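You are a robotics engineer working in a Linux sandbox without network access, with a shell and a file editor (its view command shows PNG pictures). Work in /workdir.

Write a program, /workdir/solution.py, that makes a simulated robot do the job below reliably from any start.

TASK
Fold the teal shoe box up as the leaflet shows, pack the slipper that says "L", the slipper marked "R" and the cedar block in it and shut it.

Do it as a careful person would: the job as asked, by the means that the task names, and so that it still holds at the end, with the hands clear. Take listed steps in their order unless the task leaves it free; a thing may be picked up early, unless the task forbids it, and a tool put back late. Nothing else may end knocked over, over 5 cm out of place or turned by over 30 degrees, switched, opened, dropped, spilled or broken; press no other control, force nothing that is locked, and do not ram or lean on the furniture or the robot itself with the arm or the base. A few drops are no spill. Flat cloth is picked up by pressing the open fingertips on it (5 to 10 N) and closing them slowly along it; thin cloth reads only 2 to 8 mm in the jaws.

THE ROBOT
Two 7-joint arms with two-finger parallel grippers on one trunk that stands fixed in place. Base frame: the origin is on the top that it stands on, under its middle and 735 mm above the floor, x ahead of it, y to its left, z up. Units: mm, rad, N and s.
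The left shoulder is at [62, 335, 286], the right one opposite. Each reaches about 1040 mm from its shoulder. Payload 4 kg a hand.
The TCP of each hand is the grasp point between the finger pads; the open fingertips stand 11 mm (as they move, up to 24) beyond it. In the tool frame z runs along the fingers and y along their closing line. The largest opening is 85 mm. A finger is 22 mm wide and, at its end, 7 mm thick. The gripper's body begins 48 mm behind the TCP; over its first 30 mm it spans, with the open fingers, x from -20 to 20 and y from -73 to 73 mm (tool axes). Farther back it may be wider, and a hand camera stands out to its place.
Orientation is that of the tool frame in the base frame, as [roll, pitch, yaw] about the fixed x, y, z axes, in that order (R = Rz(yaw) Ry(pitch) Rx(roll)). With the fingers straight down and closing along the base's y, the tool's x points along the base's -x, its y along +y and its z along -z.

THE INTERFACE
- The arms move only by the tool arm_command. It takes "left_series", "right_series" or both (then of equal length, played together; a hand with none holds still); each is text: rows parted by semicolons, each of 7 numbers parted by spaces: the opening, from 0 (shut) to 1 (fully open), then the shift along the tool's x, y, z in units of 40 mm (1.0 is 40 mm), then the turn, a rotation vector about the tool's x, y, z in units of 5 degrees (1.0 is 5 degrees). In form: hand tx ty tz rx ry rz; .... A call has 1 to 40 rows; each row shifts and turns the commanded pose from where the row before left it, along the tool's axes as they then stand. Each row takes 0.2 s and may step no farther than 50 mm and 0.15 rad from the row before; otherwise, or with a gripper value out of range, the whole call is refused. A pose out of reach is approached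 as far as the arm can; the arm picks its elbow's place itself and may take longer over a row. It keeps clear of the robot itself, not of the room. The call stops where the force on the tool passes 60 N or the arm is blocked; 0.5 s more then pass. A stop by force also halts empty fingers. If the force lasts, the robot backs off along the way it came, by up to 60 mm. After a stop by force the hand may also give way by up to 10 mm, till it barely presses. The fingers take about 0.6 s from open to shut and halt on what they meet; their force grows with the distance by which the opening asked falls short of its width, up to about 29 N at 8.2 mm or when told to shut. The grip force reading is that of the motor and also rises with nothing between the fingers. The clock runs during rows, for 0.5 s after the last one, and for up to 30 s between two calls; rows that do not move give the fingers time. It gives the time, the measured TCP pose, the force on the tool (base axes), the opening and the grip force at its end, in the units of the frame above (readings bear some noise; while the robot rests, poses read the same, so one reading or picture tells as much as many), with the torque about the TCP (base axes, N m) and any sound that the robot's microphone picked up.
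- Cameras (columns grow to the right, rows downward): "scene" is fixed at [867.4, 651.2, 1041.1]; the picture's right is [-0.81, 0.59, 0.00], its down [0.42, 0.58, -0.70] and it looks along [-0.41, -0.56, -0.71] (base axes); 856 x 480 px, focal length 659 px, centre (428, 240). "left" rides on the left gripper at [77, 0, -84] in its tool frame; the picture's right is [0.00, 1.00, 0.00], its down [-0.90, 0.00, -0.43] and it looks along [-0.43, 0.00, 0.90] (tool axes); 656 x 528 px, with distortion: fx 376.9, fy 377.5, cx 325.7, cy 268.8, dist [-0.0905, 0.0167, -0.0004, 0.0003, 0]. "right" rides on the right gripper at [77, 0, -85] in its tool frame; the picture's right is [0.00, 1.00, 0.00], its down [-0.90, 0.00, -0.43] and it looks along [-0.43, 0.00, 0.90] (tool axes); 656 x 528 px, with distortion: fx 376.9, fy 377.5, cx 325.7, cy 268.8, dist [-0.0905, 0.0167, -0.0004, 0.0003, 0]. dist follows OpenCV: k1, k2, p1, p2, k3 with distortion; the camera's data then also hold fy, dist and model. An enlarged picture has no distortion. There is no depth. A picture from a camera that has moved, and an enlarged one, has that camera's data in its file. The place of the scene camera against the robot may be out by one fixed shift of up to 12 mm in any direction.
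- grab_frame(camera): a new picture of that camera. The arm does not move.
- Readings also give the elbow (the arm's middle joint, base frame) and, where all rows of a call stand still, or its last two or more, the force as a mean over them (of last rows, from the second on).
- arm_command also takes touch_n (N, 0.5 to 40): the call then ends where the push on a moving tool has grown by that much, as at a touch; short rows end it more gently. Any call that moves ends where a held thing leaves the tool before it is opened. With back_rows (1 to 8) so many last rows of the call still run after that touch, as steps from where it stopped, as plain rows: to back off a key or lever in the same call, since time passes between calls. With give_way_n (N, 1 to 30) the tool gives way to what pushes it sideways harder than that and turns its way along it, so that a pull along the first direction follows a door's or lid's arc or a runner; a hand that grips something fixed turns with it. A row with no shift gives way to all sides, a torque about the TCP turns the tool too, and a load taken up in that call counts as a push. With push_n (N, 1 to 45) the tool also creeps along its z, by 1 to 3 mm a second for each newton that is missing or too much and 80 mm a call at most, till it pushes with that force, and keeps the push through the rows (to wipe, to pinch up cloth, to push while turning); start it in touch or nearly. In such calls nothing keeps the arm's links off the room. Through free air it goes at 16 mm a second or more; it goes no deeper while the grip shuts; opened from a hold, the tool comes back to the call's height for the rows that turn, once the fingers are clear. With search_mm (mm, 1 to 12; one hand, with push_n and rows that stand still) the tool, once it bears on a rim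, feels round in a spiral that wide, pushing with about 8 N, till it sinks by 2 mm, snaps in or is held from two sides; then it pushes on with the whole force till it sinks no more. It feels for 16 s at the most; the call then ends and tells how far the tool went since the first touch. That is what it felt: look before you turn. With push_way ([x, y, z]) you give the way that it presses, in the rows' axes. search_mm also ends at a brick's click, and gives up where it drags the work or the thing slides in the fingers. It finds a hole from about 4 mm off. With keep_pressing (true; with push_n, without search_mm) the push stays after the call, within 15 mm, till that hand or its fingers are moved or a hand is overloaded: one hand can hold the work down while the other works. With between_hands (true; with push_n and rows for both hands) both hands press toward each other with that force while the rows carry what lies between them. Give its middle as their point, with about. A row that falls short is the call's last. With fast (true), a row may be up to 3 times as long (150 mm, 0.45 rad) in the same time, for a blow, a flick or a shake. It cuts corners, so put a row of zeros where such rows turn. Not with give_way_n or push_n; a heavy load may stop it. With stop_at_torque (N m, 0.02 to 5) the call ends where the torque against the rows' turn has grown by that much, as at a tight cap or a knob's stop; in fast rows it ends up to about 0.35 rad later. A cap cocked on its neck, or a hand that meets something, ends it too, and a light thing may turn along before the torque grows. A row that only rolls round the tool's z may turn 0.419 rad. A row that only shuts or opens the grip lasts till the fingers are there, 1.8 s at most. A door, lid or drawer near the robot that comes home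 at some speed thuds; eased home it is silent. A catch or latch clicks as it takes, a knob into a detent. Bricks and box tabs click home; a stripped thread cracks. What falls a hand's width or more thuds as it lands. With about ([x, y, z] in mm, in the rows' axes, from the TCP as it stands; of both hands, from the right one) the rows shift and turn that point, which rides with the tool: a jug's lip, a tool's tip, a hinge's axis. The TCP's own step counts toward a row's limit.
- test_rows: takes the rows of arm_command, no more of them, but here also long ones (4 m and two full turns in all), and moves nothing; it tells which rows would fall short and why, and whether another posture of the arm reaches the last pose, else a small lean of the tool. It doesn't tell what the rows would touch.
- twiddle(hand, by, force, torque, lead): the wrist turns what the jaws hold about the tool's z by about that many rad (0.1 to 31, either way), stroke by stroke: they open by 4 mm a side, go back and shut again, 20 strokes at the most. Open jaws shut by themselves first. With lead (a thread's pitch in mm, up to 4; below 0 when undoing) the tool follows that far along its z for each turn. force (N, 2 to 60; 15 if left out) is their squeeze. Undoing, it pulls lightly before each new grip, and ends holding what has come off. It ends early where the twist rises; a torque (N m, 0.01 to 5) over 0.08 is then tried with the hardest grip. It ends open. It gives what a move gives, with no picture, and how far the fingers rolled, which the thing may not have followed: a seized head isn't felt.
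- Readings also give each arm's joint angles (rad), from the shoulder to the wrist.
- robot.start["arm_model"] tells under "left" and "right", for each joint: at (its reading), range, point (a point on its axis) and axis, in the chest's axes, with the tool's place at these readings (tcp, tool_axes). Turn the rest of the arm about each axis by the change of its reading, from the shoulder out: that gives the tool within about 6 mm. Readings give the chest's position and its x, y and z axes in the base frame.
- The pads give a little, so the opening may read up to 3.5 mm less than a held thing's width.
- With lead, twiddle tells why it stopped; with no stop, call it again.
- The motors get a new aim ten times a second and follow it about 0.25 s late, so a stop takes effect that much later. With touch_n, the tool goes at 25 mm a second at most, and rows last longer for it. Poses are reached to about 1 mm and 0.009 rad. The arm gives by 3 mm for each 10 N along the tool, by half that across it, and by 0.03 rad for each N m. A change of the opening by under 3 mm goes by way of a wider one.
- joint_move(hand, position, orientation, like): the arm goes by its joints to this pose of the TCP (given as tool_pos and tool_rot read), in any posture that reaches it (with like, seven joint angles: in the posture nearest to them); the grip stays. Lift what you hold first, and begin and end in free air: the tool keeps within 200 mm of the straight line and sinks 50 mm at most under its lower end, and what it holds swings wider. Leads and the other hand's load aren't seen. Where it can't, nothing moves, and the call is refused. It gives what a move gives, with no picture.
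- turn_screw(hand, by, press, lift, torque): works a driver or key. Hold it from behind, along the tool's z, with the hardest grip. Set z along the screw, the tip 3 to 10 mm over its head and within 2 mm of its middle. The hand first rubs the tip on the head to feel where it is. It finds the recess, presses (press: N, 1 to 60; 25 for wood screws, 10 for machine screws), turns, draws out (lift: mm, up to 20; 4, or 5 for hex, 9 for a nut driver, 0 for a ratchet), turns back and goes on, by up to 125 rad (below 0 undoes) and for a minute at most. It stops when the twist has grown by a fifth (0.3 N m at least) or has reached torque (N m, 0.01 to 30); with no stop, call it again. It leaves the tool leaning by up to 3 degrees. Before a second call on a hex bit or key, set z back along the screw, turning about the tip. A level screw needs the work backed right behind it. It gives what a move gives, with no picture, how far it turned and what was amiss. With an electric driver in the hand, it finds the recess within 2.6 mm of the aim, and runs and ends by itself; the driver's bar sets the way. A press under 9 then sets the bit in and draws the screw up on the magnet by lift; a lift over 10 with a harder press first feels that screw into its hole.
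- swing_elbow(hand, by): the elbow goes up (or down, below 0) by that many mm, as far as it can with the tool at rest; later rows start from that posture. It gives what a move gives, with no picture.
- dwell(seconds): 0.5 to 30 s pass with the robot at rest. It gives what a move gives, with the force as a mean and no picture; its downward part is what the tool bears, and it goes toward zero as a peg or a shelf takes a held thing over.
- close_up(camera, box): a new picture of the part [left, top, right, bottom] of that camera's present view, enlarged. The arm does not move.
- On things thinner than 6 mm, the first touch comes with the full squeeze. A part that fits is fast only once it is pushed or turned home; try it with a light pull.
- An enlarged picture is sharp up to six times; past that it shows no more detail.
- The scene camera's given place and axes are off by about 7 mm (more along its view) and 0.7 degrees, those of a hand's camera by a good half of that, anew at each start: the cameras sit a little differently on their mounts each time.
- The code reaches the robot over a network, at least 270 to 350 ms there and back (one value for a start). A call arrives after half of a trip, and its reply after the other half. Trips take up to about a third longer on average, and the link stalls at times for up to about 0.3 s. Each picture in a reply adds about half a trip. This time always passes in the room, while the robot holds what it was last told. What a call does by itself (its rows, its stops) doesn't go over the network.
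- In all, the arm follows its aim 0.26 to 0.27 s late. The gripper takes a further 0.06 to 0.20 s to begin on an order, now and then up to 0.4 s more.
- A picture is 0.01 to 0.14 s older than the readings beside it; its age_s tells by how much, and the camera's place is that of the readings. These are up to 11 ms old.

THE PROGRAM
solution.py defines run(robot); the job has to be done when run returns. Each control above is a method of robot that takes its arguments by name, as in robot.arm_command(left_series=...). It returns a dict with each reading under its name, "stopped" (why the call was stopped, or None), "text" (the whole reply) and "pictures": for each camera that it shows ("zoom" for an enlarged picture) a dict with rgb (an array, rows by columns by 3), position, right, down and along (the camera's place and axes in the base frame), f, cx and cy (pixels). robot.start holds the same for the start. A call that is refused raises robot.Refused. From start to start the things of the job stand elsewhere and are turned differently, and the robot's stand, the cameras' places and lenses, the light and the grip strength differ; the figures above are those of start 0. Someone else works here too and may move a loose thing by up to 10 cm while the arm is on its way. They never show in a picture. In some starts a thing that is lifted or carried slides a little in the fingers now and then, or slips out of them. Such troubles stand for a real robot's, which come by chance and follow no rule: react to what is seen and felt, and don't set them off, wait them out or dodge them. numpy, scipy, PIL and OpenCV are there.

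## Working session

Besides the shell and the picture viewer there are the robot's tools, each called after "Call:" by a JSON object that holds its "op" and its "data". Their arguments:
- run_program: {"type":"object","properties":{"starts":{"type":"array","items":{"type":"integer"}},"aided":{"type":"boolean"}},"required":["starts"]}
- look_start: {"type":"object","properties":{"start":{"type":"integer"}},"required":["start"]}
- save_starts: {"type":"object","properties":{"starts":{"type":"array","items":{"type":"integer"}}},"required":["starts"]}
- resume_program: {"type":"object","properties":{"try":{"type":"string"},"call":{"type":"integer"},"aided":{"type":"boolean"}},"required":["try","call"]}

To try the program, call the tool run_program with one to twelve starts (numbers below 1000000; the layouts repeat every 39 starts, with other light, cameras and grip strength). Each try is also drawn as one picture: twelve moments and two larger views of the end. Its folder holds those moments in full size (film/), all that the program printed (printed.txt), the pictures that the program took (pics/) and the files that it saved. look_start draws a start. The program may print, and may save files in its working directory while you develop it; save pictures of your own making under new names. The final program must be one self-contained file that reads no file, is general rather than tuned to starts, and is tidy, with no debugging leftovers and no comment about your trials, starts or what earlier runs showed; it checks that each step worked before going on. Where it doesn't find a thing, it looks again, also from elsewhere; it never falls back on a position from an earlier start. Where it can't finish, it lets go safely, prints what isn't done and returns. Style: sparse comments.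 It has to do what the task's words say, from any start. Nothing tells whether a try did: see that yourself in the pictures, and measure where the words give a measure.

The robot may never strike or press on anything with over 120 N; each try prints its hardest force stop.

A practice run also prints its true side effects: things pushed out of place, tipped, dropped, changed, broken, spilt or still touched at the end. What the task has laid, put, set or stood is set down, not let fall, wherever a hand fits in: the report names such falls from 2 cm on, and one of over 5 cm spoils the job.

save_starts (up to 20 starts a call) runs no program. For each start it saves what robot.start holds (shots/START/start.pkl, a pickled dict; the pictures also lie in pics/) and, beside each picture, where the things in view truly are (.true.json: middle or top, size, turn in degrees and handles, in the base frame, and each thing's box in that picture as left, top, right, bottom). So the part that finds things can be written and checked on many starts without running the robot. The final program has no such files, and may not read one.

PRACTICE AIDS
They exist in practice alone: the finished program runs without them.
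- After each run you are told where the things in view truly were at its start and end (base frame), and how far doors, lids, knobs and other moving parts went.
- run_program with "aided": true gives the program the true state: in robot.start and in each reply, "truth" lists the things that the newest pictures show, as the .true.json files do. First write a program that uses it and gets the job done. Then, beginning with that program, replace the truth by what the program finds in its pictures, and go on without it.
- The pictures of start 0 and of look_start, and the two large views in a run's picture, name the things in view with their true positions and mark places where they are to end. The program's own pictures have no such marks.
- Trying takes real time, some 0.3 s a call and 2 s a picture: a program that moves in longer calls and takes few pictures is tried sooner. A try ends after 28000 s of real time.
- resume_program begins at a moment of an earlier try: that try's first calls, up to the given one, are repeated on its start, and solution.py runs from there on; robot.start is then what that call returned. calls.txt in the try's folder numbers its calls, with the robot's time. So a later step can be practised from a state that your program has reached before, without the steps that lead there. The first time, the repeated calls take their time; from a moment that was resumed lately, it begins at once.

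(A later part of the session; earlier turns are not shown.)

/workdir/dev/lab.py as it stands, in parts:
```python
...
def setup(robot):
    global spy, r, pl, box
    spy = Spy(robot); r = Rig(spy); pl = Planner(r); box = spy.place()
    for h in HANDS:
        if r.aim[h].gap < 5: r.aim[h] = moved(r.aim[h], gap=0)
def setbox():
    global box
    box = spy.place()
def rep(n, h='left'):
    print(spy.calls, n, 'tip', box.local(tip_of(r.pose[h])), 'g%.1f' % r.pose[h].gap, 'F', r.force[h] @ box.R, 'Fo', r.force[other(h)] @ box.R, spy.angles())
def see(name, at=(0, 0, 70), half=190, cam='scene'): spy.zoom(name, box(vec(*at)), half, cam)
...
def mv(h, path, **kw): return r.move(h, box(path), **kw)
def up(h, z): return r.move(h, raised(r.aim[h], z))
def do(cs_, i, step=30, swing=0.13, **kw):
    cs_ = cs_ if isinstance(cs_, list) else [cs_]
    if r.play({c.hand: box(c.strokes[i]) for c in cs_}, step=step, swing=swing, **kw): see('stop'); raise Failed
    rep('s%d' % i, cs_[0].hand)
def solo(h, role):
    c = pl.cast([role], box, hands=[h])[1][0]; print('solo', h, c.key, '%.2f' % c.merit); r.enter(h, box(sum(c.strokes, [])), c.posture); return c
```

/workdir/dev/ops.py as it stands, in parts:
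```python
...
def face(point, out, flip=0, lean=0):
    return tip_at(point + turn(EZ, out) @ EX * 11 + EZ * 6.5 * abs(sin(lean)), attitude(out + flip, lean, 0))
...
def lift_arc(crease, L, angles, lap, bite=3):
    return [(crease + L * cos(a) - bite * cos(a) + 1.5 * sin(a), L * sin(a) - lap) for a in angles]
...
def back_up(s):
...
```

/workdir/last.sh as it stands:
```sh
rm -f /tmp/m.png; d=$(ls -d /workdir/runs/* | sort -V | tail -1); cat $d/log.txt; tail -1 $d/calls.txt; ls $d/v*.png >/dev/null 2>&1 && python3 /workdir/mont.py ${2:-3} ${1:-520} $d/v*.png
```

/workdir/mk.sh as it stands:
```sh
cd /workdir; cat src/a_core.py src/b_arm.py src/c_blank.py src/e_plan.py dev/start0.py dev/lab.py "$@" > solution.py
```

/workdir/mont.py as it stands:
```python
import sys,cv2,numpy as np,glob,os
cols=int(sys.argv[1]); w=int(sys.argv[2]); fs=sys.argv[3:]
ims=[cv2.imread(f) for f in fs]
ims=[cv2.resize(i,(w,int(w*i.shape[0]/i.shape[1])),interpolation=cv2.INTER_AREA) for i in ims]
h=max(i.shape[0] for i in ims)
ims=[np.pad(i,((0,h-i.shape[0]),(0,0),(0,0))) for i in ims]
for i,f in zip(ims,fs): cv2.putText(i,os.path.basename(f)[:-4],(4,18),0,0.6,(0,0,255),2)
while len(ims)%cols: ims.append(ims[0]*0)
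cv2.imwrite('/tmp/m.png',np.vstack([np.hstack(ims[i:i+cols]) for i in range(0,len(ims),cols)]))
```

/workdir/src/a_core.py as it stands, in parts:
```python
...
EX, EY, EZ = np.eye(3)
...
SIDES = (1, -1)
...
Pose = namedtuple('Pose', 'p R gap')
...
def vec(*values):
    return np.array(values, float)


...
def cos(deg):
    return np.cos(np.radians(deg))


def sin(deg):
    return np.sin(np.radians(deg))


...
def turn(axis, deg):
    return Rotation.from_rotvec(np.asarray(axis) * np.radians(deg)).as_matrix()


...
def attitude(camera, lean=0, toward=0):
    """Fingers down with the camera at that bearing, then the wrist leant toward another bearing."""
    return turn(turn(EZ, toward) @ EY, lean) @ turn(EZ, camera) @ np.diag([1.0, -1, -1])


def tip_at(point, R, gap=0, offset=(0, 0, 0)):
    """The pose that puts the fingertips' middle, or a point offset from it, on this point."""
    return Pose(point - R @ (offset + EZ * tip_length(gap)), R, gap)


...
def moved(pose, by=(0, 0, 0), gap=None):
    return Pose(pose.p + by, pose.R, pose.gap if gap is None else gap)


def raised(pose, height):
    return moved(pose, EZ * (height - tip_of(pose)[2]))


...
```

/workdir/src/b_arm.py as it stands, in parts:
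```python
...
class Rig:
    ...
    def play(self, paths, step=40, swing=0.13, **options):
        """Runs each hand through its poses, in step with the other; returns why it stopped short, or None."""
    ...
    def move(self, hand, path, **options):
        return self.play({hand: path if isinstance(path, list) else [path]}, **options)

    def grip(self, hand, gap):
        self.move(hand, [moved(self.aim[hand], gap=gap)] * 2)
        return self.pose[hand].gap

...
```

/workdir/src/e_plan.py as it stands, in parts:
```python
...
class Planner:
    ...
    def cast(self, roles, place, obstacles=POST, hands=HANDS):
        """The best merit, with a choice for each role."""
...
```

```bash
cd /workdir && sh last.sh 500 3
```

```text
cast 0.30 [('left', (45, 90), 0.3)] 0.0s
5 s1 tip [75.  44.5 33.1] g49.3 F [0.5 0.  0. ] Fo [-0.4 -0.1 -0.3] box [278, -59, 2] a11 t0 fw=89 lfe=-38 rfe=-38
7 s2 tip [156.  -16.4  30.2] g3.0 F [-0.6 -0.1  1. ] Fo [-0.4 -0.3  0.3] box [360, -90, 2] a0 t0 fw=90
9 shifted tip [ 75.   45.7 149.4] g50.0 F [ 0.3 -0.3 -0.1] Fo [-0.1  1.2 -0.4] box [360, -90, 2] a0 t0 fw=89
cast 0.29 [('left', 0, 0.3), ('right', 22, 0.26)] 0.1s
12 s1 tip [-104.7  196.3    4.4] g0.2 F [-0.4  0.6 -0.5] Fo [-0.3 -0.2 -0.3] box [360, -90, 2] a0 t0 
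13 s2 tip [-103.9  171.4   43.1] g0.2 F [-0.3  4.5  3. ] Fo [ 0.3 -4.2  2.9] box [360, -90, 2] a0 t0 lbe=38 rbe=38
14 s3 tip [-104.2  189.1    1. ] g0.2 F [0.6 0.1 0.1] Fo [ 0.  -0.2  0.6] box [360, -91, 2] a0 t0 lbe=14 rbe=14
15 s4 tip [-104.3  166.    35.6] g0.2 F [-0.1  2.6 -0.1] Fo [ 0.5  0.  -0.7] box [359, -91, 2] a0 t0 lbe=46 rbe=45
16 s5 tip [-103.1   70.4    9.6] g0.2 F [ 1.  -0.1  0.7] Fo [0.6 1.  1.2] box [359, -91, 2] a0 t0 lbe=169 rbe=171
17 s6 tip [-104.5  136.2  149.6] g0.2 F [-0.8 -0.6  1.1] Fo [-0.1  0.4 -0.8] box [359, -91, 2] a0 t0 lbe=87 rbe=88
cast 0.24 [('left', 90, 0.3), ('right', (-70, -90), 0.27)] 0.0s
20 s1 tip [ 73.7 -68.8  10.8] g49.9 F [ 0.2 -0.9  0.6] Fo [ 0.8 -0.5  0.2] box [359, -91, 2] a0 t0 
23 s1 tip [121.2  96.6  29.3] g0.2 F [0.3 0.5 1.1] Fo [-3.1 -0.5 22. ] box [359, -92, 2] a0 t0 fw=90
24 s2 tip [47.8 64.4 29.9] g0.2 F [-1.4  1.1  4.4] Fo [-2.8 -1.  20.7] box [359, -92, 2] a0 t0 rfe=167
25 s3 tip [ 31.9 127.8 150.7] g0.2 F [-0.6 -0.2  0.3] Fo [-3.6 -2.  19.9] box [359, -92, 2] a0 t0 rfe=87
27 ear tip [ 32.2 127.8 150.1] g0.2 F [-0.9  0.  -0.1] Fo [-0.2  0.1  1. ] box [358, -92, 2] a0 t0 
cast 0.24 [('right', -90, 0.3), ('left', (70, 90), 0.3)] 0.0s
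31 s1 tip [74.1 70.2 10.1] g50.6 F [-0.8  0.   1. ] Fo [0.2 0.2 0.4] box [358, -92, 2] a0 t0 
34 s1 tip [121.3 -97.5  28. ] g0.0 F [0.4 0.1 0.4] Fo [-4.7  4.4 20.3] box [358, -92, 2] a0 t0 
35 s2 tip [ 48.1 -64.1  29.8] g0.0 F [-1.  -3.1  5.7] Fo [-3.7  5.  21.3] box [358, -92, 2] a0 t0 lfe=167
36 s3 tip [  31.9 -129.3  150. ] g0.0 F [-1.  -0.1 -0.6] Fo [-4.2  3.1 20.2] box [359, -92, 2] a0 t0 lfe=87
38 ear tip [  32.  -129.4  149.5] g0.0 F [-0.1  0.9  0.4] Fo [-0.7  0.9 -0.2] box [357, -92, 2] a0 t0 fw=91
cast 0.33 [('left', 0, 0.3), ('right', 0, 0.3)] 0.0s
42 s1 tip [  0.6 280.4   5.2] g0.0 F [ 0.4  0.2 -0.2] Fo [ 0.2 -0.2 -0.3] box [357, -92, 2] a0 t0 
43 s2 tip [ -0.  269.8  -0.6] g0.0 F [-0.4  4.   8. ] Fo [-0.4 -2.6  2.9] box [357, -92, 2] a0 t0 
44 s3 tip [ -1.2 249.4  53.5] g0.0 F [-0.3  4.6  2. ] Fo [-0.6 -5.7  3.2] box [357, -92, 2] a0 t0 liw=17 lwt=28 rfe=86 riw=16 row=1 rwt=28
45 s4 tip [ -1.1 275.    0.2] g0.0 F [-0.1  0.7  0.2] Fo [ 0.8  0.4 -0.3] box [357, -92, 2] a0 t0 liw=3 lwt=9 riw=2 row=0 rwt=8
46 s5 tip [  0.4 196.5  64.7] g0.0 F [-0.6  1.4  0.6] Fo [-0.4 -1.9  0.8] box [356, -94, 2] a0 t0 fw=90 lfe=86 liw=15 low=6 lwt=66 riw=15 row=6 rwt=66
47 s6 tip [  0.4 146.   20.6] g0.0 F [0.7 0.2 2.3] Fo [-0.3 -1.7  1.9] box [355, -93, 2] a0 t0 lfe=92 liw=14 low=0 lwt=146 rfe=92 riw=13 row=0 rwt=146
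48 s7 tip [ -0.5 216.1   5.1] g0.0 F [ 0.3 -0.3  0.4] Fo [-0.1 -0.7  0.4] box [355, -94, 2] a0 t0 lfe=87 liw=5 lwt=75 rfe=87 riw=5 rwt=75
49 s8 tip [ -0.8 208.9  -0.6] g0.0 F [-0.6  3.2  5.2] Fo [-0.3 -2.5  3.3] box [355, -94, 2] a0 t0 lwt=78 rwt=78
50 s9 tip [  0.1 178.4  48.9] g0.0 F [0.8 1.  0.5] Fo [ 0.1 -1.   0.7] box [354, -93, 2] a0 t0 lbe=86 liw=6 low=3 lwt=100 rbe=87 rfe=86 riw=6 row=4 rwt=100
51 s10 tip [  2.  216.2 170.6] g0.0 F [ 0.1  0.4 -0.1] Fo [-0.4  0.1  0.3] box [354, -93, 2] a0 t0 liw=5 low=0 lwt=75 riw=4 row=0 rwt=74
cast 0.29 [('left', (-10, -5), 0.3), ('right', 10, 0.26)] 0.1s
56 s2 tip [-86.7 105.9  52. ] g2.9 F [-1.  -0.2 -0.6] Fo [0.3 0.4 0. ] box [357, -92, 2] a0 t0 bw=32 l=-36 rbe=90
61 s2 tip [ -56.4 -106.8   50.9] g3.0 F [-3.7 -0.9  7.9] Fo [ 0.7 -0.1 -0.4] box [355, -89, 3] a3 t1 bw=62 lbe=87 lfe=86 lwt=74 l=-35 rbe=88
66 s5 tip [-30.2 105.   29.4] g2.6 F [-0.4  0.4  0.7] Fo [ 0.6 -0.1  0.3] box [355, -89, 2] a3 t1 bw=89 rbe=90
67 held tip [-29.3 104.5  26.9] g3.1 F [ 1.1  2.1 14.8] Fo [ 0.9 -1.3  0.4] box [356, -89, 2] a3 t0 bw=90
solo right 0 0.29
69 s1 tip [   6.2 -211.9    7.8] g0.0 F [-0.3  0.8 -0.4] Fo [ 0.7  2.5 14.4] box [356, -89, 2] a3 t0 l=-46
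70 s2 tip [   4.6 -114.4   63. ] g0.0 F [-0.  -0.3 -0.5] Fo [ 1.7  2.3 13.5] box [357, -89, 2] a3 t0 low=1 lwt=77 rbe=91
73 s3 tip [   3.9 -205.7   95.4] g0.0 F [0.4 0.7 0.1] Fo [ 1.4  1.4 13.7] box [357, -89, 2] a3 t0 bw=91 liw=2 low=0 lwt=58
74 s4 tip [   3.6 -131.3   63.5] g85.2 F [-0.3  0.  -0.1] Fo [ 1.4  1.7 13.4] box [357, -89, 2] a3 t0 lwt=57
76 s5 tip [  4.2 -73.8  84.4] g85.2 F [-0.3  0.3 -0.3] Fo [ 0.6  1.3 12.6] box [357, -89, 2] a3 t0 
78 s6 tip [  4.6 -88.   77.6] g56.4 F [ 0.7 -0.6 -0.3] Fo [ 0.4  1.6 12.8] box [357, -89, 2] a3 t0 lfe=87 lwt=58
79 s7 tip [  4.4 -86.4  48.8] g50.4 F [-0.9 -0.1  0.4] Fo [ 1.   1.2 13.4] box [357, -89, 2] a3 t0 
81 s8 tip [  4.9 -93.4  35.3] g36.1 F [-0.8  1.   0.5] Fo [ 0.5  1.1 14.4] box [357, -89, 2] a3 t0 
83 s9 tip [   4.8 -105.3   33.6] g12.4 F [-0.5 -0.4 -0.9] Fo [-0.   1.3 14.1] box [357, -89, 2] a3 t0 
85 squeezed tip [   4.8 -105.2   33.4] g3.4 F [-0.1  0.8  0.6] Fo [ 0.4  2.2 13.1] box [357, -89, 2] a3 t0 lbe=90 lfe=90
104 259.2 s close_up
```

View /tmp/m.png

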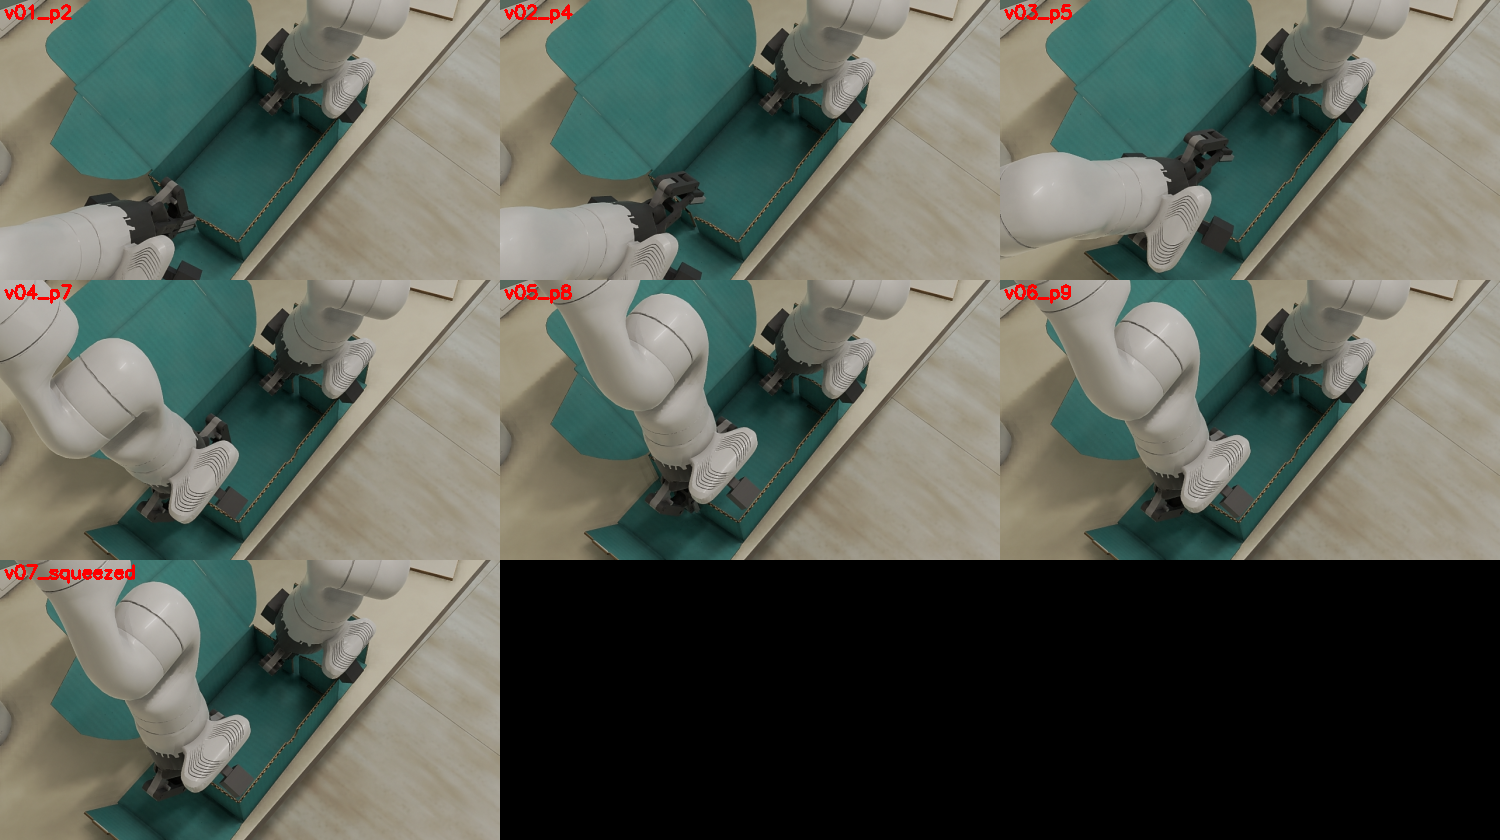

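```bash
cd /workdir && cat >> dev/ops.py <<'E'
def side_crease():
    parts = [[(269, 150)], [(269, 5)], [(269, -2), (257, -2)], lift_arc(186, 74, (0, 8, 16, 24, 32, 40, 48), 1.5), [(255, 40), (264, 15), (264, 0)], [(256, 0)] + lift_arc(185, 75, range(20, 91, 10), 11),
             lift_arc(184, 54, (110, 130, 145, 160, 172), 0), [(140, 30), (165, 55), (200, 60), (200, 150)]]
    cs_ = cast(*[{0: [[face(vec(0, s * y, z), 90 * s) for y, z in part] for part in parts]} for s in SIDES])
    for i, st in enumerate((30, 4, 3, 15, 6, 10, 20), 1): do(cs_, i, st)
    setbox()
def side_lift(top=42):
    def role(s):
        def at(a, gap):
            R = attitude(0, -a / 4, 90 * s)
            return Pose(vec(0, s * (108 + 76 * cos(a)), 1.5 + 76 * sin(a)) - R[:, 2] * 66, R, gap)
        return {0: [[raised(at(0, 50), 150)], [at(0, 50)], [at(a, 0) for a in np.linspace(8, top, 6)], [at(a, 0) for a in (30, 18)], [raised(at(18, 60), 160)]]}
    cs_ = cast(role(1), role(-1)); do(cs_, 1)
    r.play({c.hand: [moved(r.aim[c.hand], gap=0)] * 2 for c in cs_}); rep('pinch')
    do(cs_, 2, 6); see('lift', half=260); do(cs_, 3, 10)
    r.play({c.hand: [moved(r.aim[c.hand], gap=60)] * 2 for c in cs_}); do(cs_, 4); setbox()
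def roll_role(s, x=5):
    role = {}
    for fw in (0, 10):
        def at(y, z, tilt, gap):
            R = turn(EY, fw) @ attitude(0, tilt, 90 * s); out = np.sign(R[1, 1] * s)
            return tip_at(vec(x, s * y, z), R, gap, (0, out * gap / 2, 0))
        role[fw] = [[at(260, 130, 40, 85)], [at(255, 85, 40, 85), at(190, 9, 40, 85)], [at(174, 9, 40, 85)],
            [at(108 + 65 * cos(a) + 2 * sin(a), 65 * sin(a) - 3, 40 - a / 18, 85) for a in range(20, 91, 10)],
            [at(110, 62, 35, g) for g in (77, 70, 62, 56)],
            [at(110, 54, 25, 54), at(110, 45, 12, 50)], [at(110, 40, 5, 44), at(110, 36, 0, 36)],
            [at(110, 35, 0, g) for g in (30, 24, 18, 12)]]
    return role
def roll(h, s, shots=(1, 3, 5, 6, 7)):
    c = solo(h, roll_role(s))
    for i, st in enumerate((25, 5, 6, 3, 4, 3, 3), 1):
        do(c, i, st, 0.06)
        if i in shots: see('p%d' % i)
    r.grip(h, 0); rep('squeezed', h); see('squeezed')
E
cat > dev/e9.py <<'E'
def run(robot):
    setup(robot); side_crease(); side_lift(); h = back_up(1); roll(h, -1)
E
sh mk.sh dev/ops.py dev/e9.py
```

```text
(no output)
```

Call:
{"op": "resume_program", "data": {"try": "027_start14", "call": 56, "aided": true}}

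```text
start 14: the program ran to its end; ended at 259 s after 52 calls; force stops 0; side effects: sandal box right back ear is still touched; sandal box left side is still touched; sandal box left inner is still touched; picture: runs/028_start14/film.png
truly, at the start (base frame, mm): teal shoe box middle [280.0, -57.0, 2.0], turned 103.0 degrees; slipper middle [218.0, 381.0, 25.0], turned 21.0 degrees; teal shoe box inside top [276.0, -58.0, 3.0], turned 103.0 degrees; slipper middle [250.0, 293.0, 25.0], turned 18.0 degrees; cedar block middle [361.0, 383.0, 17.0], turned -66.0 degrees; teal shoe box right front ear middle [356.0, 103.0, 2.0], turned to -0.0 degrees (shut 90.0, open 0.0); teal shoe box front wall middle [388.0, -32.0, 2.0], turned to 0.0 degrees (shut 90.0, open 0.0); teal shoe box right outer wall middle [248.0, 84.0, 2.0], turned to 0.0 degrees (shut 90.0, open 0.0); teal shoe box right wall top middle [239.0, 123.0, 2.0], turned to 0.0 degrees (shut 90.0, open 0.0); teal shoe box right inner wall middle [230.0, 162.0, 2.0], turned to 0.0 degrees (shut 90.0, open 0.0); teal shoe box left front ear middle [418.0, -168.0, 2.0], turned to -0.0 degrees (shut 90.0, open 0.0); teal shoe box right back ear middle [143.0, 54.0, 2.0], turned to 0.0 degrees (shut 90.0, open 0.0); teal shoe box back wall middle [172.0, -82.0, 2.0], turned to -0.0 degrees (shut 90.0, open 0.0); teal shoe box left outer wall middle [313.0, -198.0, 2.0], turned to 0.0 degrees (shut 90.0, open 0.0); teal shoe box left wall top middle [322.0, -237.0, 2.0], turned to 0.0 degrees (shut 90.0, open 0.0); teal shoe box left back ear middle [205.0, -217.0, 2.0], turned to 0.0 degrees (shut 90.0, open 0.0)
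truly, at the end (base frame, mm): teal shoe box middle [360.0, -87.0, 2.0], turned 91.0 degrees; slipper middle [218.0, 381.0, 25.0], turned 21.0 degrees; teal shoe box inside top [356.0, -87.0, 3.0], turned 91.0 degrees; slipper middle [250.0, 293.0, 25.0], turned 18.0 degrees; cedar block middle [361.0, 383.0, 17.0], turned -66.0 degrees; teal shoe box left wall top middle [362.0, -192.0, 76.0], turned to 57.3 degrees (shut 90.0, open 0.0); teal shoe box left inner wall middle [362.0, -189.0, 42.0], turned to 122.2 degrees (shut 90.0, open 0.0); teal shoe box left outer wall middle [362.0, -195.0, 38.0], turned to 90.4 degrees (shut 90.0, open 0.0); teal shoe box right back ear middle [317.0, 17.0, 37.0], turned to 90.4 degrees (shut 90.0, open 0.0); teal shoe box left front ear middle [404.0, -191.0, 38.0], turned to 90.0 degrees (shut 90.0, open 0.0); teal shoe box right outer wall middle [357.0, 57.0, 9.0], turned to 11.0 degrees (shut 90.0, open 0.0); teal shoe box right front ear middle [399.0, 21.0, 38.0], turned to 86.2 degrees (shut 90.0, open 0.0); teal shoe box right inner wall middle [356.0, 95.0, 58.0], turned to 6.9 degrees (shut 90.0, open 0.0); teal shoe box right wall top middle [356.0, 94.0, 19.0], turned to 70.6 degrees (shut 90.0, open 0.0); teal shoe box back wall middle [286.0, -88.0, 38.0], turned to 89.8 degrees (shut 90.0, open 0.0); teal shoe box front wall middle [435.0, -85.0, 38.0], turned to 87.9 degrees (shut 90.0, open 0.0)
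truly, parts that move: teal shoe box right front ear turns from 90 (shut) to 0 (open) degrees: -0 at the start, -37.7 to 167.1 on the way, 86.2 at the end; teal shoe box front wall turns from 90 (shut) to 0 (open) degrees: 0 at the start, 0 to 91.5 on the way, 87.9 at the end; teal shoe box right outer wall turns from 90 (shut) to 0 (open) degrees: 0 at the start, 0 to 31.4 on the way, 11 at the end; teal shoe box right wall top turns from 90 (shut) to 0 (open) degrees: 0 at the start, 0 to 155.4 on the way, 70.6 at the end; teal shoe box right inner wall turns from 90 (shut) to 0 (open) degrees: 0 at the start, 0 to 22.2 on the way, 6.9 at the end; teal shoe box left front ear turns from 90 (shut) to 0 (open) degrees: -0 at the start, -37.7 to 167.2 on the way, 90 at the end; teal shoe box right back ear turns from 90 (shut) to 0 (open) degrees: 0 at the start, 0 to 170.6 on the way, 90.4 at the end; teal shoe box back wall turns from 90 (shut) to 0 (open) degrees: -0 at the start, -0.3 to 89.8 on the way, 89.8 at the end
```

```bash
cd /workdir && sh last.sh 400 4
```

```text
cast 0.33 [('left', 0, 0.3), ('right', 0, 0.3)] 0.0s
5 s1 tip [  1.1 280.9   4.4] g0.0 F [0.4 0.1 0.2] Fo [ 0.1 -0.7  0.1] box [357, -92, 2] a0 t0 fw=91 lbe=87 lfe=87 rbe=88 rfe=87
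6 s2 tip [ -0.4 270.4  -0.6] g0.0 F [0.7 6.9 7.1] Fo [-0.5 -4.9  3.2] box [357, -92, 2] a0 t0 
7 s3 tip [ -1.2 249.5  53.8] g0.0 F [-0.2  5.8  3.2] Fo [-1.5 -7.   4.8] box [357, -91, 2] a0 t0 liw=25 lwt=22 rfe=86 riw=22 rwt=24
8 s4 tip [ -1.5 275.2   0.5] g0.0 F [-0.6  0.2 -0.4] Fo [-0.5 -0.4 -0.1] box [357, -91, 2] a0 t0 liw=8 lwt=6 riw=6 rwt=7
9 s5 tip [ -0.2 197.   64.6] g0.0 F [0.4 1.2 0.4] Fo [-0.3 -2.5  0.7] box [356, -92, 2] a0 t0 fw=90 liw=59 low=7 lwt=25 riw=22 row=7 rwt=60
10 s6 tip [  1.  144.6   8.6] g0.0 F [-1.4  2.2  4.6] Fo [-0.3  1.2  1.9] box [356, -91, 2] a0 t0 lfe=86 liw=154 low=0 lwt=23 rfe=111 riw=20 row=0 rwt=155
11 s7 tip [ -0.4 211.3 149.7] g0.0 F [ 0.6 -0.5 -0.5] Fo [ 0.1 -1.  -0.3] box [356, -91, 2] a0 t0 fw=89 liw=80 lwt=11 rfe=87 riw=9 rwt=81
cast 0.32 [('left', 0, 0.29), ('right', 0, 0.29)] 0.0s
14 s1 tip [ -0.5 184.1  47.3] g50.4 F [-0.2  0.5 -0.1] Fo [-0.1 -0.7 -0.9] box [356, -91, 2] a0 t0 
15 pinch tip [ -0.4 184.7  43.4] g2.8 F [0.8 1.5 0.6] Fo [ 0.4 -0.4  0. ] box [355, -88, 2] a0 t0 lbe=86 lwt=10 rbe=87 rfe=86 riw=8 rwt=82
16 s2 tip [ -0.2 159.5  93.6] g2.8 F [0.9 3.9 0.2] Fo [-0.6 -5.   2.5] box [355, -93, 7] a0 t3 liw=50 low=45 riw=2 row=30 rwt=66
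19 s3 tip [ -0.7 176.9  67.7] g2.8 F [ 0.   2.4 -0.4] Fo [-0.3 -1.7  0.4] box [355, -88, 2] a0 t0 liw=68 low=18 riw=5 row=19 rwt=70
21 s4 tip [ -0.2 177.  162.4] g60.3 F [0.7 0.9 0.7] Fo [ 0.   0.2 -0.2] box [355, -88, 2] a0 t0 riw=7 row=12 rwt=71
cast 0.29 [('left', (-10, -5), 0.3), ('right', 10, 0.27)] 0.1s
26 s2 tip [-86.1 104.8  52. ] g2.6 F [ 0.1 -1.3  0. ] Fo [0.2 0.9 0.9] box [356, -88, 2] a0 t0 bw=31 l=-35 rbe=90
31 s2 tip [ -56.8 -105.6   51.7] g3.3 F [-2.  -2.1  8.1] Fo [-0.2 -0.9 -0.5] box [358, -87, 2] a1 t1 bw=63 lbe=90 llw=1 low=17 l=-34 rbe=88
36 s5 tip [-29.6 105.6  30.9] g2.9 F [0.9 1.2 2.2] Fo [-0.2 -0.2  0. ] box [359, -87, 2] a1 t0 bw=88 lbe=87 rbe=90 row=11
37 held tip [-30.1 105.3  30.2] g3.2 F [ 2.1  3.8 15.9] Fo [ 0.4  0.6 -0.7] box [360, -87, 2] a1 t0 bw=89
solo right 0 0.29
39 s1 tip [   6.  -157.8   37.5] g85.2 F [-0.3 -0.7 -0.7] Fo [ 1.3  3.3 16.1] box [360, -87, 2] a1 t0 fw=88 l=-44
41 s2 tip [   4.1 -141.1   36.6] g85.2 F [-0.4 -0.9 -0.4] Fo [ 1.7  1.9 15.8] box [360, -87, 2] a1 t0 liw=78 low=18
42 s3 tip [  5.8 -75.8  86.5] g85.2 F [ 0.3 -1.9  0.2] Fo [ 1.2  1.9 14.5] box [360, -87, 2] a1 t0 lbe=90 lfe=89 low=88
44 s4 tip [  5.1 -88.   78.6] g56.2 F [ 0.7 -1.7 -0.7] Fo [ 1.   2.2 14.5] box [360, -86, 2] a1 t0 bw=90 low=87 rbe=91
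45 s5 tip [  5.2 -86.5  50.8] g49.6 F [-0.3 -1.7 -0.2] Fo [ 0.6  1.6 14.1] box [360, -86, 2] a1 t0 liw=108 lwt=14
47 s6 tip [  4.7 -91.6  36.8] g36.5 F [ 0.3  2.  -0.4] Fo [ 0.7  2.1 13.3] box [360, -86, 2] a1 t0 lfe=90 liw=129 low=89 lwt=16
49 s7 tip [   4.8 -101.9   35.6] g14.7 F [-0.5  3.8  1. ] Fo [ 0.6  2.6 14.7] box [360, -87, 2] a1 t0 low=90 lwt=41 rbe=90
51 squeezed tip [   4.7 -105.    35. ] g9.3 F [ 0.3 -1.8  0.2] Fo [ 0.6  1.3 15.9] box [360, -87, 2] a1 t0 liw=123 lwt=56
108 258.9 s close_up
```

View /tmp/m.png

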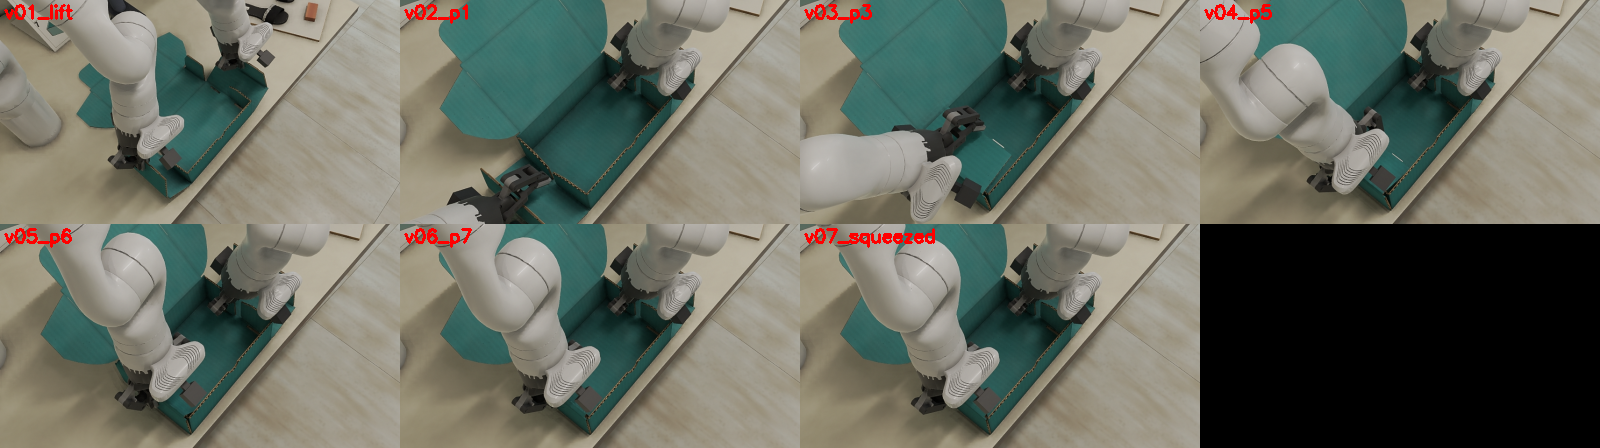

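```bash
cd /workdir
cat > dev/e9.py <<'E'
def run(robot):
    setup(robot); h = 'right'; r.aim[h] = moved(r.aim[h], gap=0)
    r.move(h, moved(r.aim[h], -EZ * 8), step=2); rep('down shut', h)
    r.move(h, moved(r.aim[h], -EZ * 6), step=2); rep('down shut', h)
    r.grip(h, 13); rep('13', h)
    for z in (14, 10, 7, 5, 3):
        r.move(h, raised(r.aim[h], z), step=2); rep(z, h)
    up(h, 35); r.grip(h, 40); rep('open', h); up(h, 160); rep('clear', h); see('clear')
E
sh mk.sh dev/ops.py dev/e9.py
```

```text
(no output)
```

Call:
{"op": "resume_program", "data": {"try": "028_start14", "call": 107, "aided": true}}

```text
start 14: the program ran to its end; ended at 277 s after 13 calls; force stops 0; side effects: sandal box right back ear is still touched; picture: runs/029_start14/film.png
truly, at the start (base frame, mm): teal shoe box middle [280.0, -57.0, 2.0], turned 103.0 degrees; slipper middle [218.0, 381.0, 25.0], turned 21.0 degrees; teal shoe box inside top [276.0, -58.0, 3.0], turned 103.0 degrees; slipper middle [250.0, 293.0, 25.0], turned 18.0 degrees; cedar block middle [361.0, 383.0, 17.0], turned -66.0 degrees; teal shoe box right front ear middle [356.0, 103.0, 2.0], turned to -0.0 degrees (shut 90.0, open 0.0); teal shoe box front wall middle [388.0, -32.0, 2.0], turned to 0.0 degrees (shut 90.0, open 0.0); teal shoe box right outer wall middle [248.0, 84.0, 2.0], turned to 0.0 degrees (shut 90.0, open 0.0); teal shoe box right wall top middle [239.0, 123.0, 2.0], turned to 0.0 degrees (shut 90.0, open 0.0); teal shoe box right inner wall middle [230.0, 162.0, 2.0], turned to 0.0 degrees (shut 90.0, open 0.0); teal shoe box left front ear middle [418.0, -168.0, 2.0], turned to -0.0 degrees (shut 90.0, open 0.0); teal shoe box right back ear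 middle [143.0, 54.0, 2.0], turned to 0.0 degrees (shut 90.0, open 0.0); teal shoe box back wall middle [172.0, -82.0, 2.0], turned to -0.0 degrees (shut 90.0, open 0.0); teal shoe box left outer wall middle [313.0, -198.0, 2.0], turned to 0.0 degrees (shut 90.0, open 0.0); teal shoe box left wall top middle [322.0, -237.0, 2.0], turned to 0.0 degrees (shut 90.0, open 0.0); teal shoe box left back ear middle [205.0, -217.0, 2.0], turned to 0.0 degrees (shut 90.0, open 0.0)
truly, at the end (base frame, mm): teal shoe box middle [357.0, -91.0, 2.0], turned 90.0 degrees; slipper middle [218.0, 381.0, 25.0], turned 21.0 degrees; teal shoe box inside top [353.0, -91.0, 3.0], turned 90.0 degrees; slipper middle [250.0, 293.0, 25.0], turned 18.0 degrees; cedar block middle [361.0, 383.0, 17.0], turned -66.0 degrees; teal shoe box right back ear middle [317.0, 15.0, 36.0], turned to 88.9 degrees (shut 90.0, open 0.0); teal shoe box right outer wall middle [357.0, 54.0, 8.0], turned to 11.0 degrees (shut 90.0, open 0.0); teal shoe box right front ear middle [399.0, 17.0, 38.0], turned to 86.1 degrees (shut 90.0, open 0.0); teal shoe box right inner wall middle [357.0, 91.0, 58.0], turned to 6.9 degrees (shut 90.0, open 0.0); teal shoe box right wall top middle [357.0, 90.0, 19.0], turned to 70.6 degrees (shut 90.0, open 0.0); teal shoe box left inner wall middle [358.0, -211.0, 76.0], turned to 82.0 degrees (shut 90.0, open 0.0); teal shoe box back wall middle [284.0, -91.0, 39.0], turned to 90.5 degrees (shut 90.0, open 0.0); teal shoe box right lid wing middle [233.0, 34.0, 129.0], turned to 0.1 degrees (shut 90.0, open 0.0); teal shoe box left wall top middle [358.0, -245.0, 63.0], turned to 30.2 degrees (shut 90.0, open 0.0); teal shoe box front wall middle [433.0, -90.0, 38.0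], turned to 87.9 degrees (shut 90.0, open 0.0); teal shoe box left lid wing middle [234.0, -215.0, 130.0], turned to 1.1 degrees (shut 90.0, open 0.0)
truly, parts that move: teal shoe box right front ear turns from 90 (shut) to 0 (open) degrees: -0 at the start, -0 to 110.6 on the way, 86.1 at the end; teal shoe box front wall turns from 90 (shut) to 0 (open) degrees: 0 at the start, 0 to 90.6 on the way, 87.9 at the end; teal shoe box right outer wall turns from 90 (shut) to 0 (open) degrees: 0 at the start, 0 to 31.4 on the way, 11 at the end; teal shoe box right wall top turns from 90 (shut) to 0 (open) degrees: 0 at the start, 0 to 155.4 on the way, 70.6 at the end; teal shoe box right inner wall turns from 90 (shut) to 0 (open) degrees: 0 at the start, 0 to 22.2 on the way, 6.9 at the end; teal shoe box left front ear turns from 90 (shut) to 0 (open) degrees: -0 at the start, -0 to 90.1 on the way, 87 at the end; teal shoe box right back ear turns from 90 (shut) to 0 (open) degrees: 0 at the start, 0 to 90.7 on the way, 88.9 at the end; teal shoe box back wall turns from 90 (shut) to 0 (open) degrees: -0 at the start, -0 to 90.5 on the way, 90.5 at the end
```

```bash
cd /workdir && sh last.sh 600 1
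```

```text
1 down shut tip [   4.8 -104.6   34.6] g9.5 F [-4.9 -4.5 21.4] Fo [ 2.1  2.3 13.7] box [360, -87, 2] a1 t0 bw=90 lbe=90 lfe=90 liw=121 low=90 lwt=58 rbe=90 rfe=86 riw=7 row=11 rwt=71
2 down shut tip [   4.9 -104.6   34.5] g9.5 F [-8.2 -5.5 33.3] Fo [ 0.7  2.4 15.9] box [360, -87, 2] a1 t0 lwt=59
3 13 tip [   4.8 -103.    34.5] g13.5 F [-0.9  3.5  0.1] Fo [ 1.6  1.2 14.2] box [360, -87, 2] a1 t0 liw=124 lwt=48
4 14 tip [   5.9 -103.2   15.4] g13.3 F [1.  2.1 2.7] Fo [-0.3  3.2 14.7] box [360, -87, 2] a1 t0 liw=123 lwt=52
5 10 tip [   4.3 -103.4   11.2] g13.3 F [0.5 1.7 1.7] Fo [ 0.3  1.5 13.7] box [360, -87, 2] a1 t0 lwt=53
6 7 tip [   5.1 -103.4    8.4] g13.3 F [0.3 1.5 2.9] Fo [ 0.5  1.6 14.4] box [360, -87, 2] a1 t0 liw=122
7 5 tip [   5.1 -103.4    6.7] g13.3 F [-1.4  1.9  3.3] Fo [ 0.8  2.1 13.4] box [360, -87, 2] a1 t0 lwt=54
8 3 tip [   5.2 -103.5    6.4] g13.3 F [-1.5  1.7  8.2] Fo [ 0.6  1.4 13.4] box [360, -87, 2] a1 t0 
10 open tip [   4.9 -104.2   34.9] g40.8 F [-1.3  1.2  0. ] Fo [ 1.1 -0.1 14.7] box [358, -90, 2] a0 t0 liw=113 low=89 lwt=40 rbe=89
11 clear tip [   4.4 -105.   162.3] g40.5 F [-0.4  0.5 -0.4] Fo [ 0.2 -1.2 13.7] box [357, -91, 2] a0 t0 fw=88 liw=82 llw=1 lwt=30
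120 276.4 s close_up
```

View /tmp/m.png

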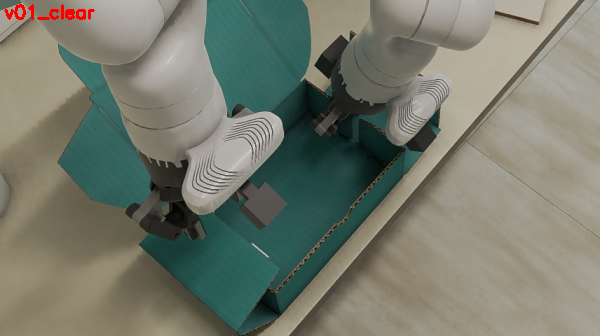

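```bash
cd /workdir && cat > dev/e9.py <<'E'
def run(robot):
    setup(robot); h = 'right'; r.aim[h] = moved(r.aim[h], gap=0)
    r.grip(h, 14); R = attitude(0, 15, 0)
    mv(h, tip_at(vec(-5, -105, 20), R, 14), step=3, swing=.04); rep('low', h)
    r.grip(h, 8); rep('8', h)
    for z in (16, 13, 10, 7, 4, 1):
        r.move(h, raised(r.aim[h], z), step=2); rep(z, h)
    r.grip(h, 16); up(h, 35); r.grip(h, 40); rep('open', h); up(h, 160); rep('clear', h); see('clear')
E
sh mk.sh dev/ops.py dev/e9.py
```

```text
(no output)
```

Call:
{"op": "resume_program", "data": {"try": "028_start14", "call": 107, "aided": true}}

```text
start 14: the program ran to its end; ended at 280 s after 15 calls; force stops 0; side effects: sandal box right back ear is still touched; picture: runs/030_start14/film.png
truly, at the start (base frame, mm): teal shoe box middle [280.0, -57.0, 2.0], turned 103.0 degrees; slipper middle [218.0, 381.0, 25.0], turned 21.0 degrees; teal shoe box inside top [276.0, -58.0, 3.0], turned 103.0 degrees; slipper middle [250.0, 293.0, 25.0], turned 18.0 degrees; cedar block middle [361.0, 383.0, 17.0], turned -66.0 degrees; teal shoe box right front ear middle [356.0, 103.0, 2.0], turned to -0.0 degrees (shut 90.0, open 0.0); teal shoe box front wall middle [388.0, -32.0, 2.0], turned to 0.0 degrees (shut 90.0, open 0.0); teal shoe box right outer wall middle [248.0, 84.0, 2.0], turned to 0.0 degrees (shut 90.0, open 0.0); teal shoe box right wall top middle [239.0, 123.0, 2.0], turned to 0.0 degrees (shut 90.0, open 0.0); teal shoe box right inner wall middle [230.0, 162.0, 2.0], turned to 0.0 degrees (shut 90.0, open 0.0); teal shoe box left front ear middle [418.0, -168.0, 2.0], turned to -0.0 degrees (shut 90.0, open 0.0); teal shoe box right back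 ear middle [143.0, 54.0, 2.0], turned to 0.0 degrees (shut 90.0, open 0.0); teal shoe box back wall middle [172.0, -82.0, 2.0], turned to -0.0 degrees (shut 90.0, open 0.0); teal shoe box left outer wall middle [313.0, -198.0, 2.0], turned to 0.0 degrees (shut 90.0, open 0.0); teal shoe box left wall top middle [322.0, -237.0, 2.0], turned to 0.0 degrees (shut 90.0, open 0.0); teal shoe box left back ear middle [205.0, -217.0, 2.0], turned to 0.0 degrees (shut 90.0, open 0.0)
truly, at the end (base frame, mm): teal shoe box middle [357.0, -89.0, 2.0], turned 90.0 degrees; slipper middle [218.0, 381.0, 25.0], turned 21.0 degrees; teal shoe box inside top [353.0, -89.0, 3.0], turned 90.0 degrees; slipper middle [250.0, 293.0, 25.0], turned 18.0 degrees; cedar block middle [361.0, 383.0, 17.0], turned -66.0 degrees; teal shoe box right back ear middle [318.0, 16.0, 36.0], turned to 88.8 degrees (shut 90.0, open 0.0); teal shoe box right outer wall middle [358.0, 55.0, 9.0], turned to 11.0 degrees (shut 90.0, open 0.0); teal shoe box right front ear middle [399.0, 18.0, 38.0], turned to 86.2 degrees (shut 90.0, open 0.0); teal shoe box right inner wall middle [358.0, 93.0, 58.0], turned to 6.9 degrees (shut 90.0, open 0.0); teal shoe box right wall top middle [358.0, 91.0, 19.0], turned to 70.6 degrees (shut 90.0, open 0.0); teal shoe box left inner wall middle [356.0, -209.0, 74.0], turned to 82.0 degrees (shut 90.0, open 0.0); teal shoe box back wall middle [283.0, -89.0, 38.0], turned to 90.5 degrees (shut 90.0, open 0.0); teal shoe box right lid wing middle [233.0, 36.0, 128.0], turned to 0.1 degrees (shut 90.0, open 0.0); teal shoe box left wall top middle [356.0, -244.0, 62.0], turned to 32.7 degrees (shut 90.0, open 0.0); teal shoe box left lid wing middle [232.0, -213.0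, 129.0], turned to 1.1 degrees (shut 90.0, open 0.0); teal shoe box front wall middle [432.0, -90.0, 38.0], turned to 88.0 degrees (shut 90.0, open 0.0)
truly, parts that move: teal shoe box right front ear turns from 90 (shut) to 0 (open) degrees: -0 at the start, -0 to 86.2 on the way, 86.2 at the end; teal shoe box front wall turns from 90 (shut) to 0 (open) degrees: 0 at the start, 0 to 88 on the way, 88 at the end; teal shoe box right outer wall turns from 90 (shut) to 0 (open) degrees: 0 at the start, 0 to 11 on the way, 11 at the end; teal shoe box right wall top turns from 90 (shut) to 0 (open) degrees: 0 at the start, 0 to 70.6 on the way, 70.6 at the end; teal shoe box right inner wall turns from 90 (shut) to 0 (open) degrees: 0 at the start, 0 to 6.9 on the way, 6.9 at the end; teal shoe box left front ear turns from 90 (shut) to 0 (open) degrees: -0 at the start, -0 to 90.1 on the way, 89.5 at the end; teal shoe box right back ear turns from 90 (shut) to 0 (open) degrees: 0 at the start, 0 to 90.4 on the way, 88.8 at the end; teal shoe box back wall turns from 90 (shut) to 0 (open) degrees: -0 at the start, -0 to 90.5 on the way, 90.5 at the end
```

```bash
cd /workdir && sh last.sh 600 1
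```

```text
2 low tip [  -1.8 -103.    22.9] g14.7 F [0.9 1.5 4.8] Fo [-0.1  1.8 13.6] box [359, -88, 2] a1 t0 bw=90 fw=88 lfe=90 liw=125 low=90 lwt=48 rbe=90 rfe=86 riw=7 row=11 rwt=71
3 8 tip [  -2.4 -105.1   21.4] g10.4 F [ 2.9 -0.8  2.6] Fo [ 0.6  2.1 14.4] box [359, -88, 2] a1 t0 liw=123 lwt=55
4 16 tip [  -2.5 -105.6   20.6] g9.3 F [ 2.1 -2.7 10.4] Fo [ 0.7  0.9 14. ] box [359, -88, 2] a1 t0 liw=121 lwt=59
5 13 tip [  -2.6 -105.7   18.2] g9.3 F [ 1.3 -3.  12.5] Fo [-0.1  1.5 13.8] box [359, -88, 2] a1 t0 liw=120 lwt=60
6 10 tip [  -2.7 -105.4   16.1] g9.3 F [-0.2 -4.  12. ] Fo [ 0.8  2.  13.9] box [359, -88, 2] a1 t0 liw=119
7 7 tip [  -2.6 -105.5   12.9] g9.3 F [ 0.7 -4.  12. ] Fo [ 0.3  1.7 13.8] box [359, -88, 2] a1 t0 liw=120
8 4 tip [  -2.5 -105.6   11.4] g9.3 F [ 0.8 -4.7 16.7] Fo [ 0.4  1.9 14.5] box [359, -88, 2] a1 t0 liw=119
9 1 tip [  -2.5 -105.7   10.7] g9.3 F [-1.9 -5.2 24.1] Fo [ 0.7  2.4 15.1] box [359, -88, 2] a1 t0 liw=117 lwt=63
12 open tip [  -4.2 -103.4   37.5] g40.5 F [0.1 1.8 0.7] Fo [ 1.1  1.8 15.1] box [357, -89, 2] a0 t0 liw=110 low=88 lwt=44 rbe=89
13 clear tip [  -4.  -107.3  161.2] g40.1 F [0.4 0.6 0.1] Fo [ 0.   2.1 15.5] box [357, -89, 2] a0 t0 liw=82 llw=1 lwt=33
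122 279.2 s close_up
```

View /tmp/m.png

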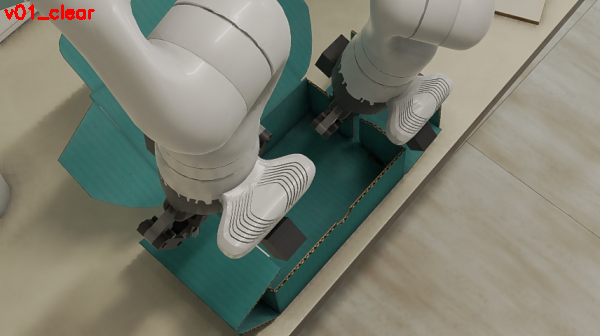

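```bash
cd /workdir && cat > dev/e9.py <<'E'
def run(robot):
    setup(robot); h = 'right'; r.aim[h] = moved(r.aim[h], gap=0)
    r.grip(h, 14); R = attitude(0, 15, 0)
    mv(h, tip_at(vec(-5, -105, 16), R, 14), step=3, swing=.04); rep('low', h); see('a', (38, -103, 5), 25, 'right')
    r.grip(h, 9.5); rep('9.5', h); see('b', (38, -103, 5), 25, 'right')
    for z in (7, 3, 0, -3, -6):
        r.move(h, raised(r.aim[h], z), step=2); rep(z, h)
    see('c', (38, -103, 5), 25, 'right')
    up(h, 14); r.grip(h, 16); up(h, 35); r.grip(h, 40); rep('open', h); see('d', (38, -103, 5), 25, 'right'); up(h, 160); rep('clear', h)
    mv(h, tip_at(vec(5, -30, 120), attitude(0), 85)); see('slot', (38, 103, 3), 25, 'right'); see('tab', (38, 184, 94), 25, 'right')
E
sh mk.sh dev/ops.py dev/e9.py
```

```text
(no output)
```

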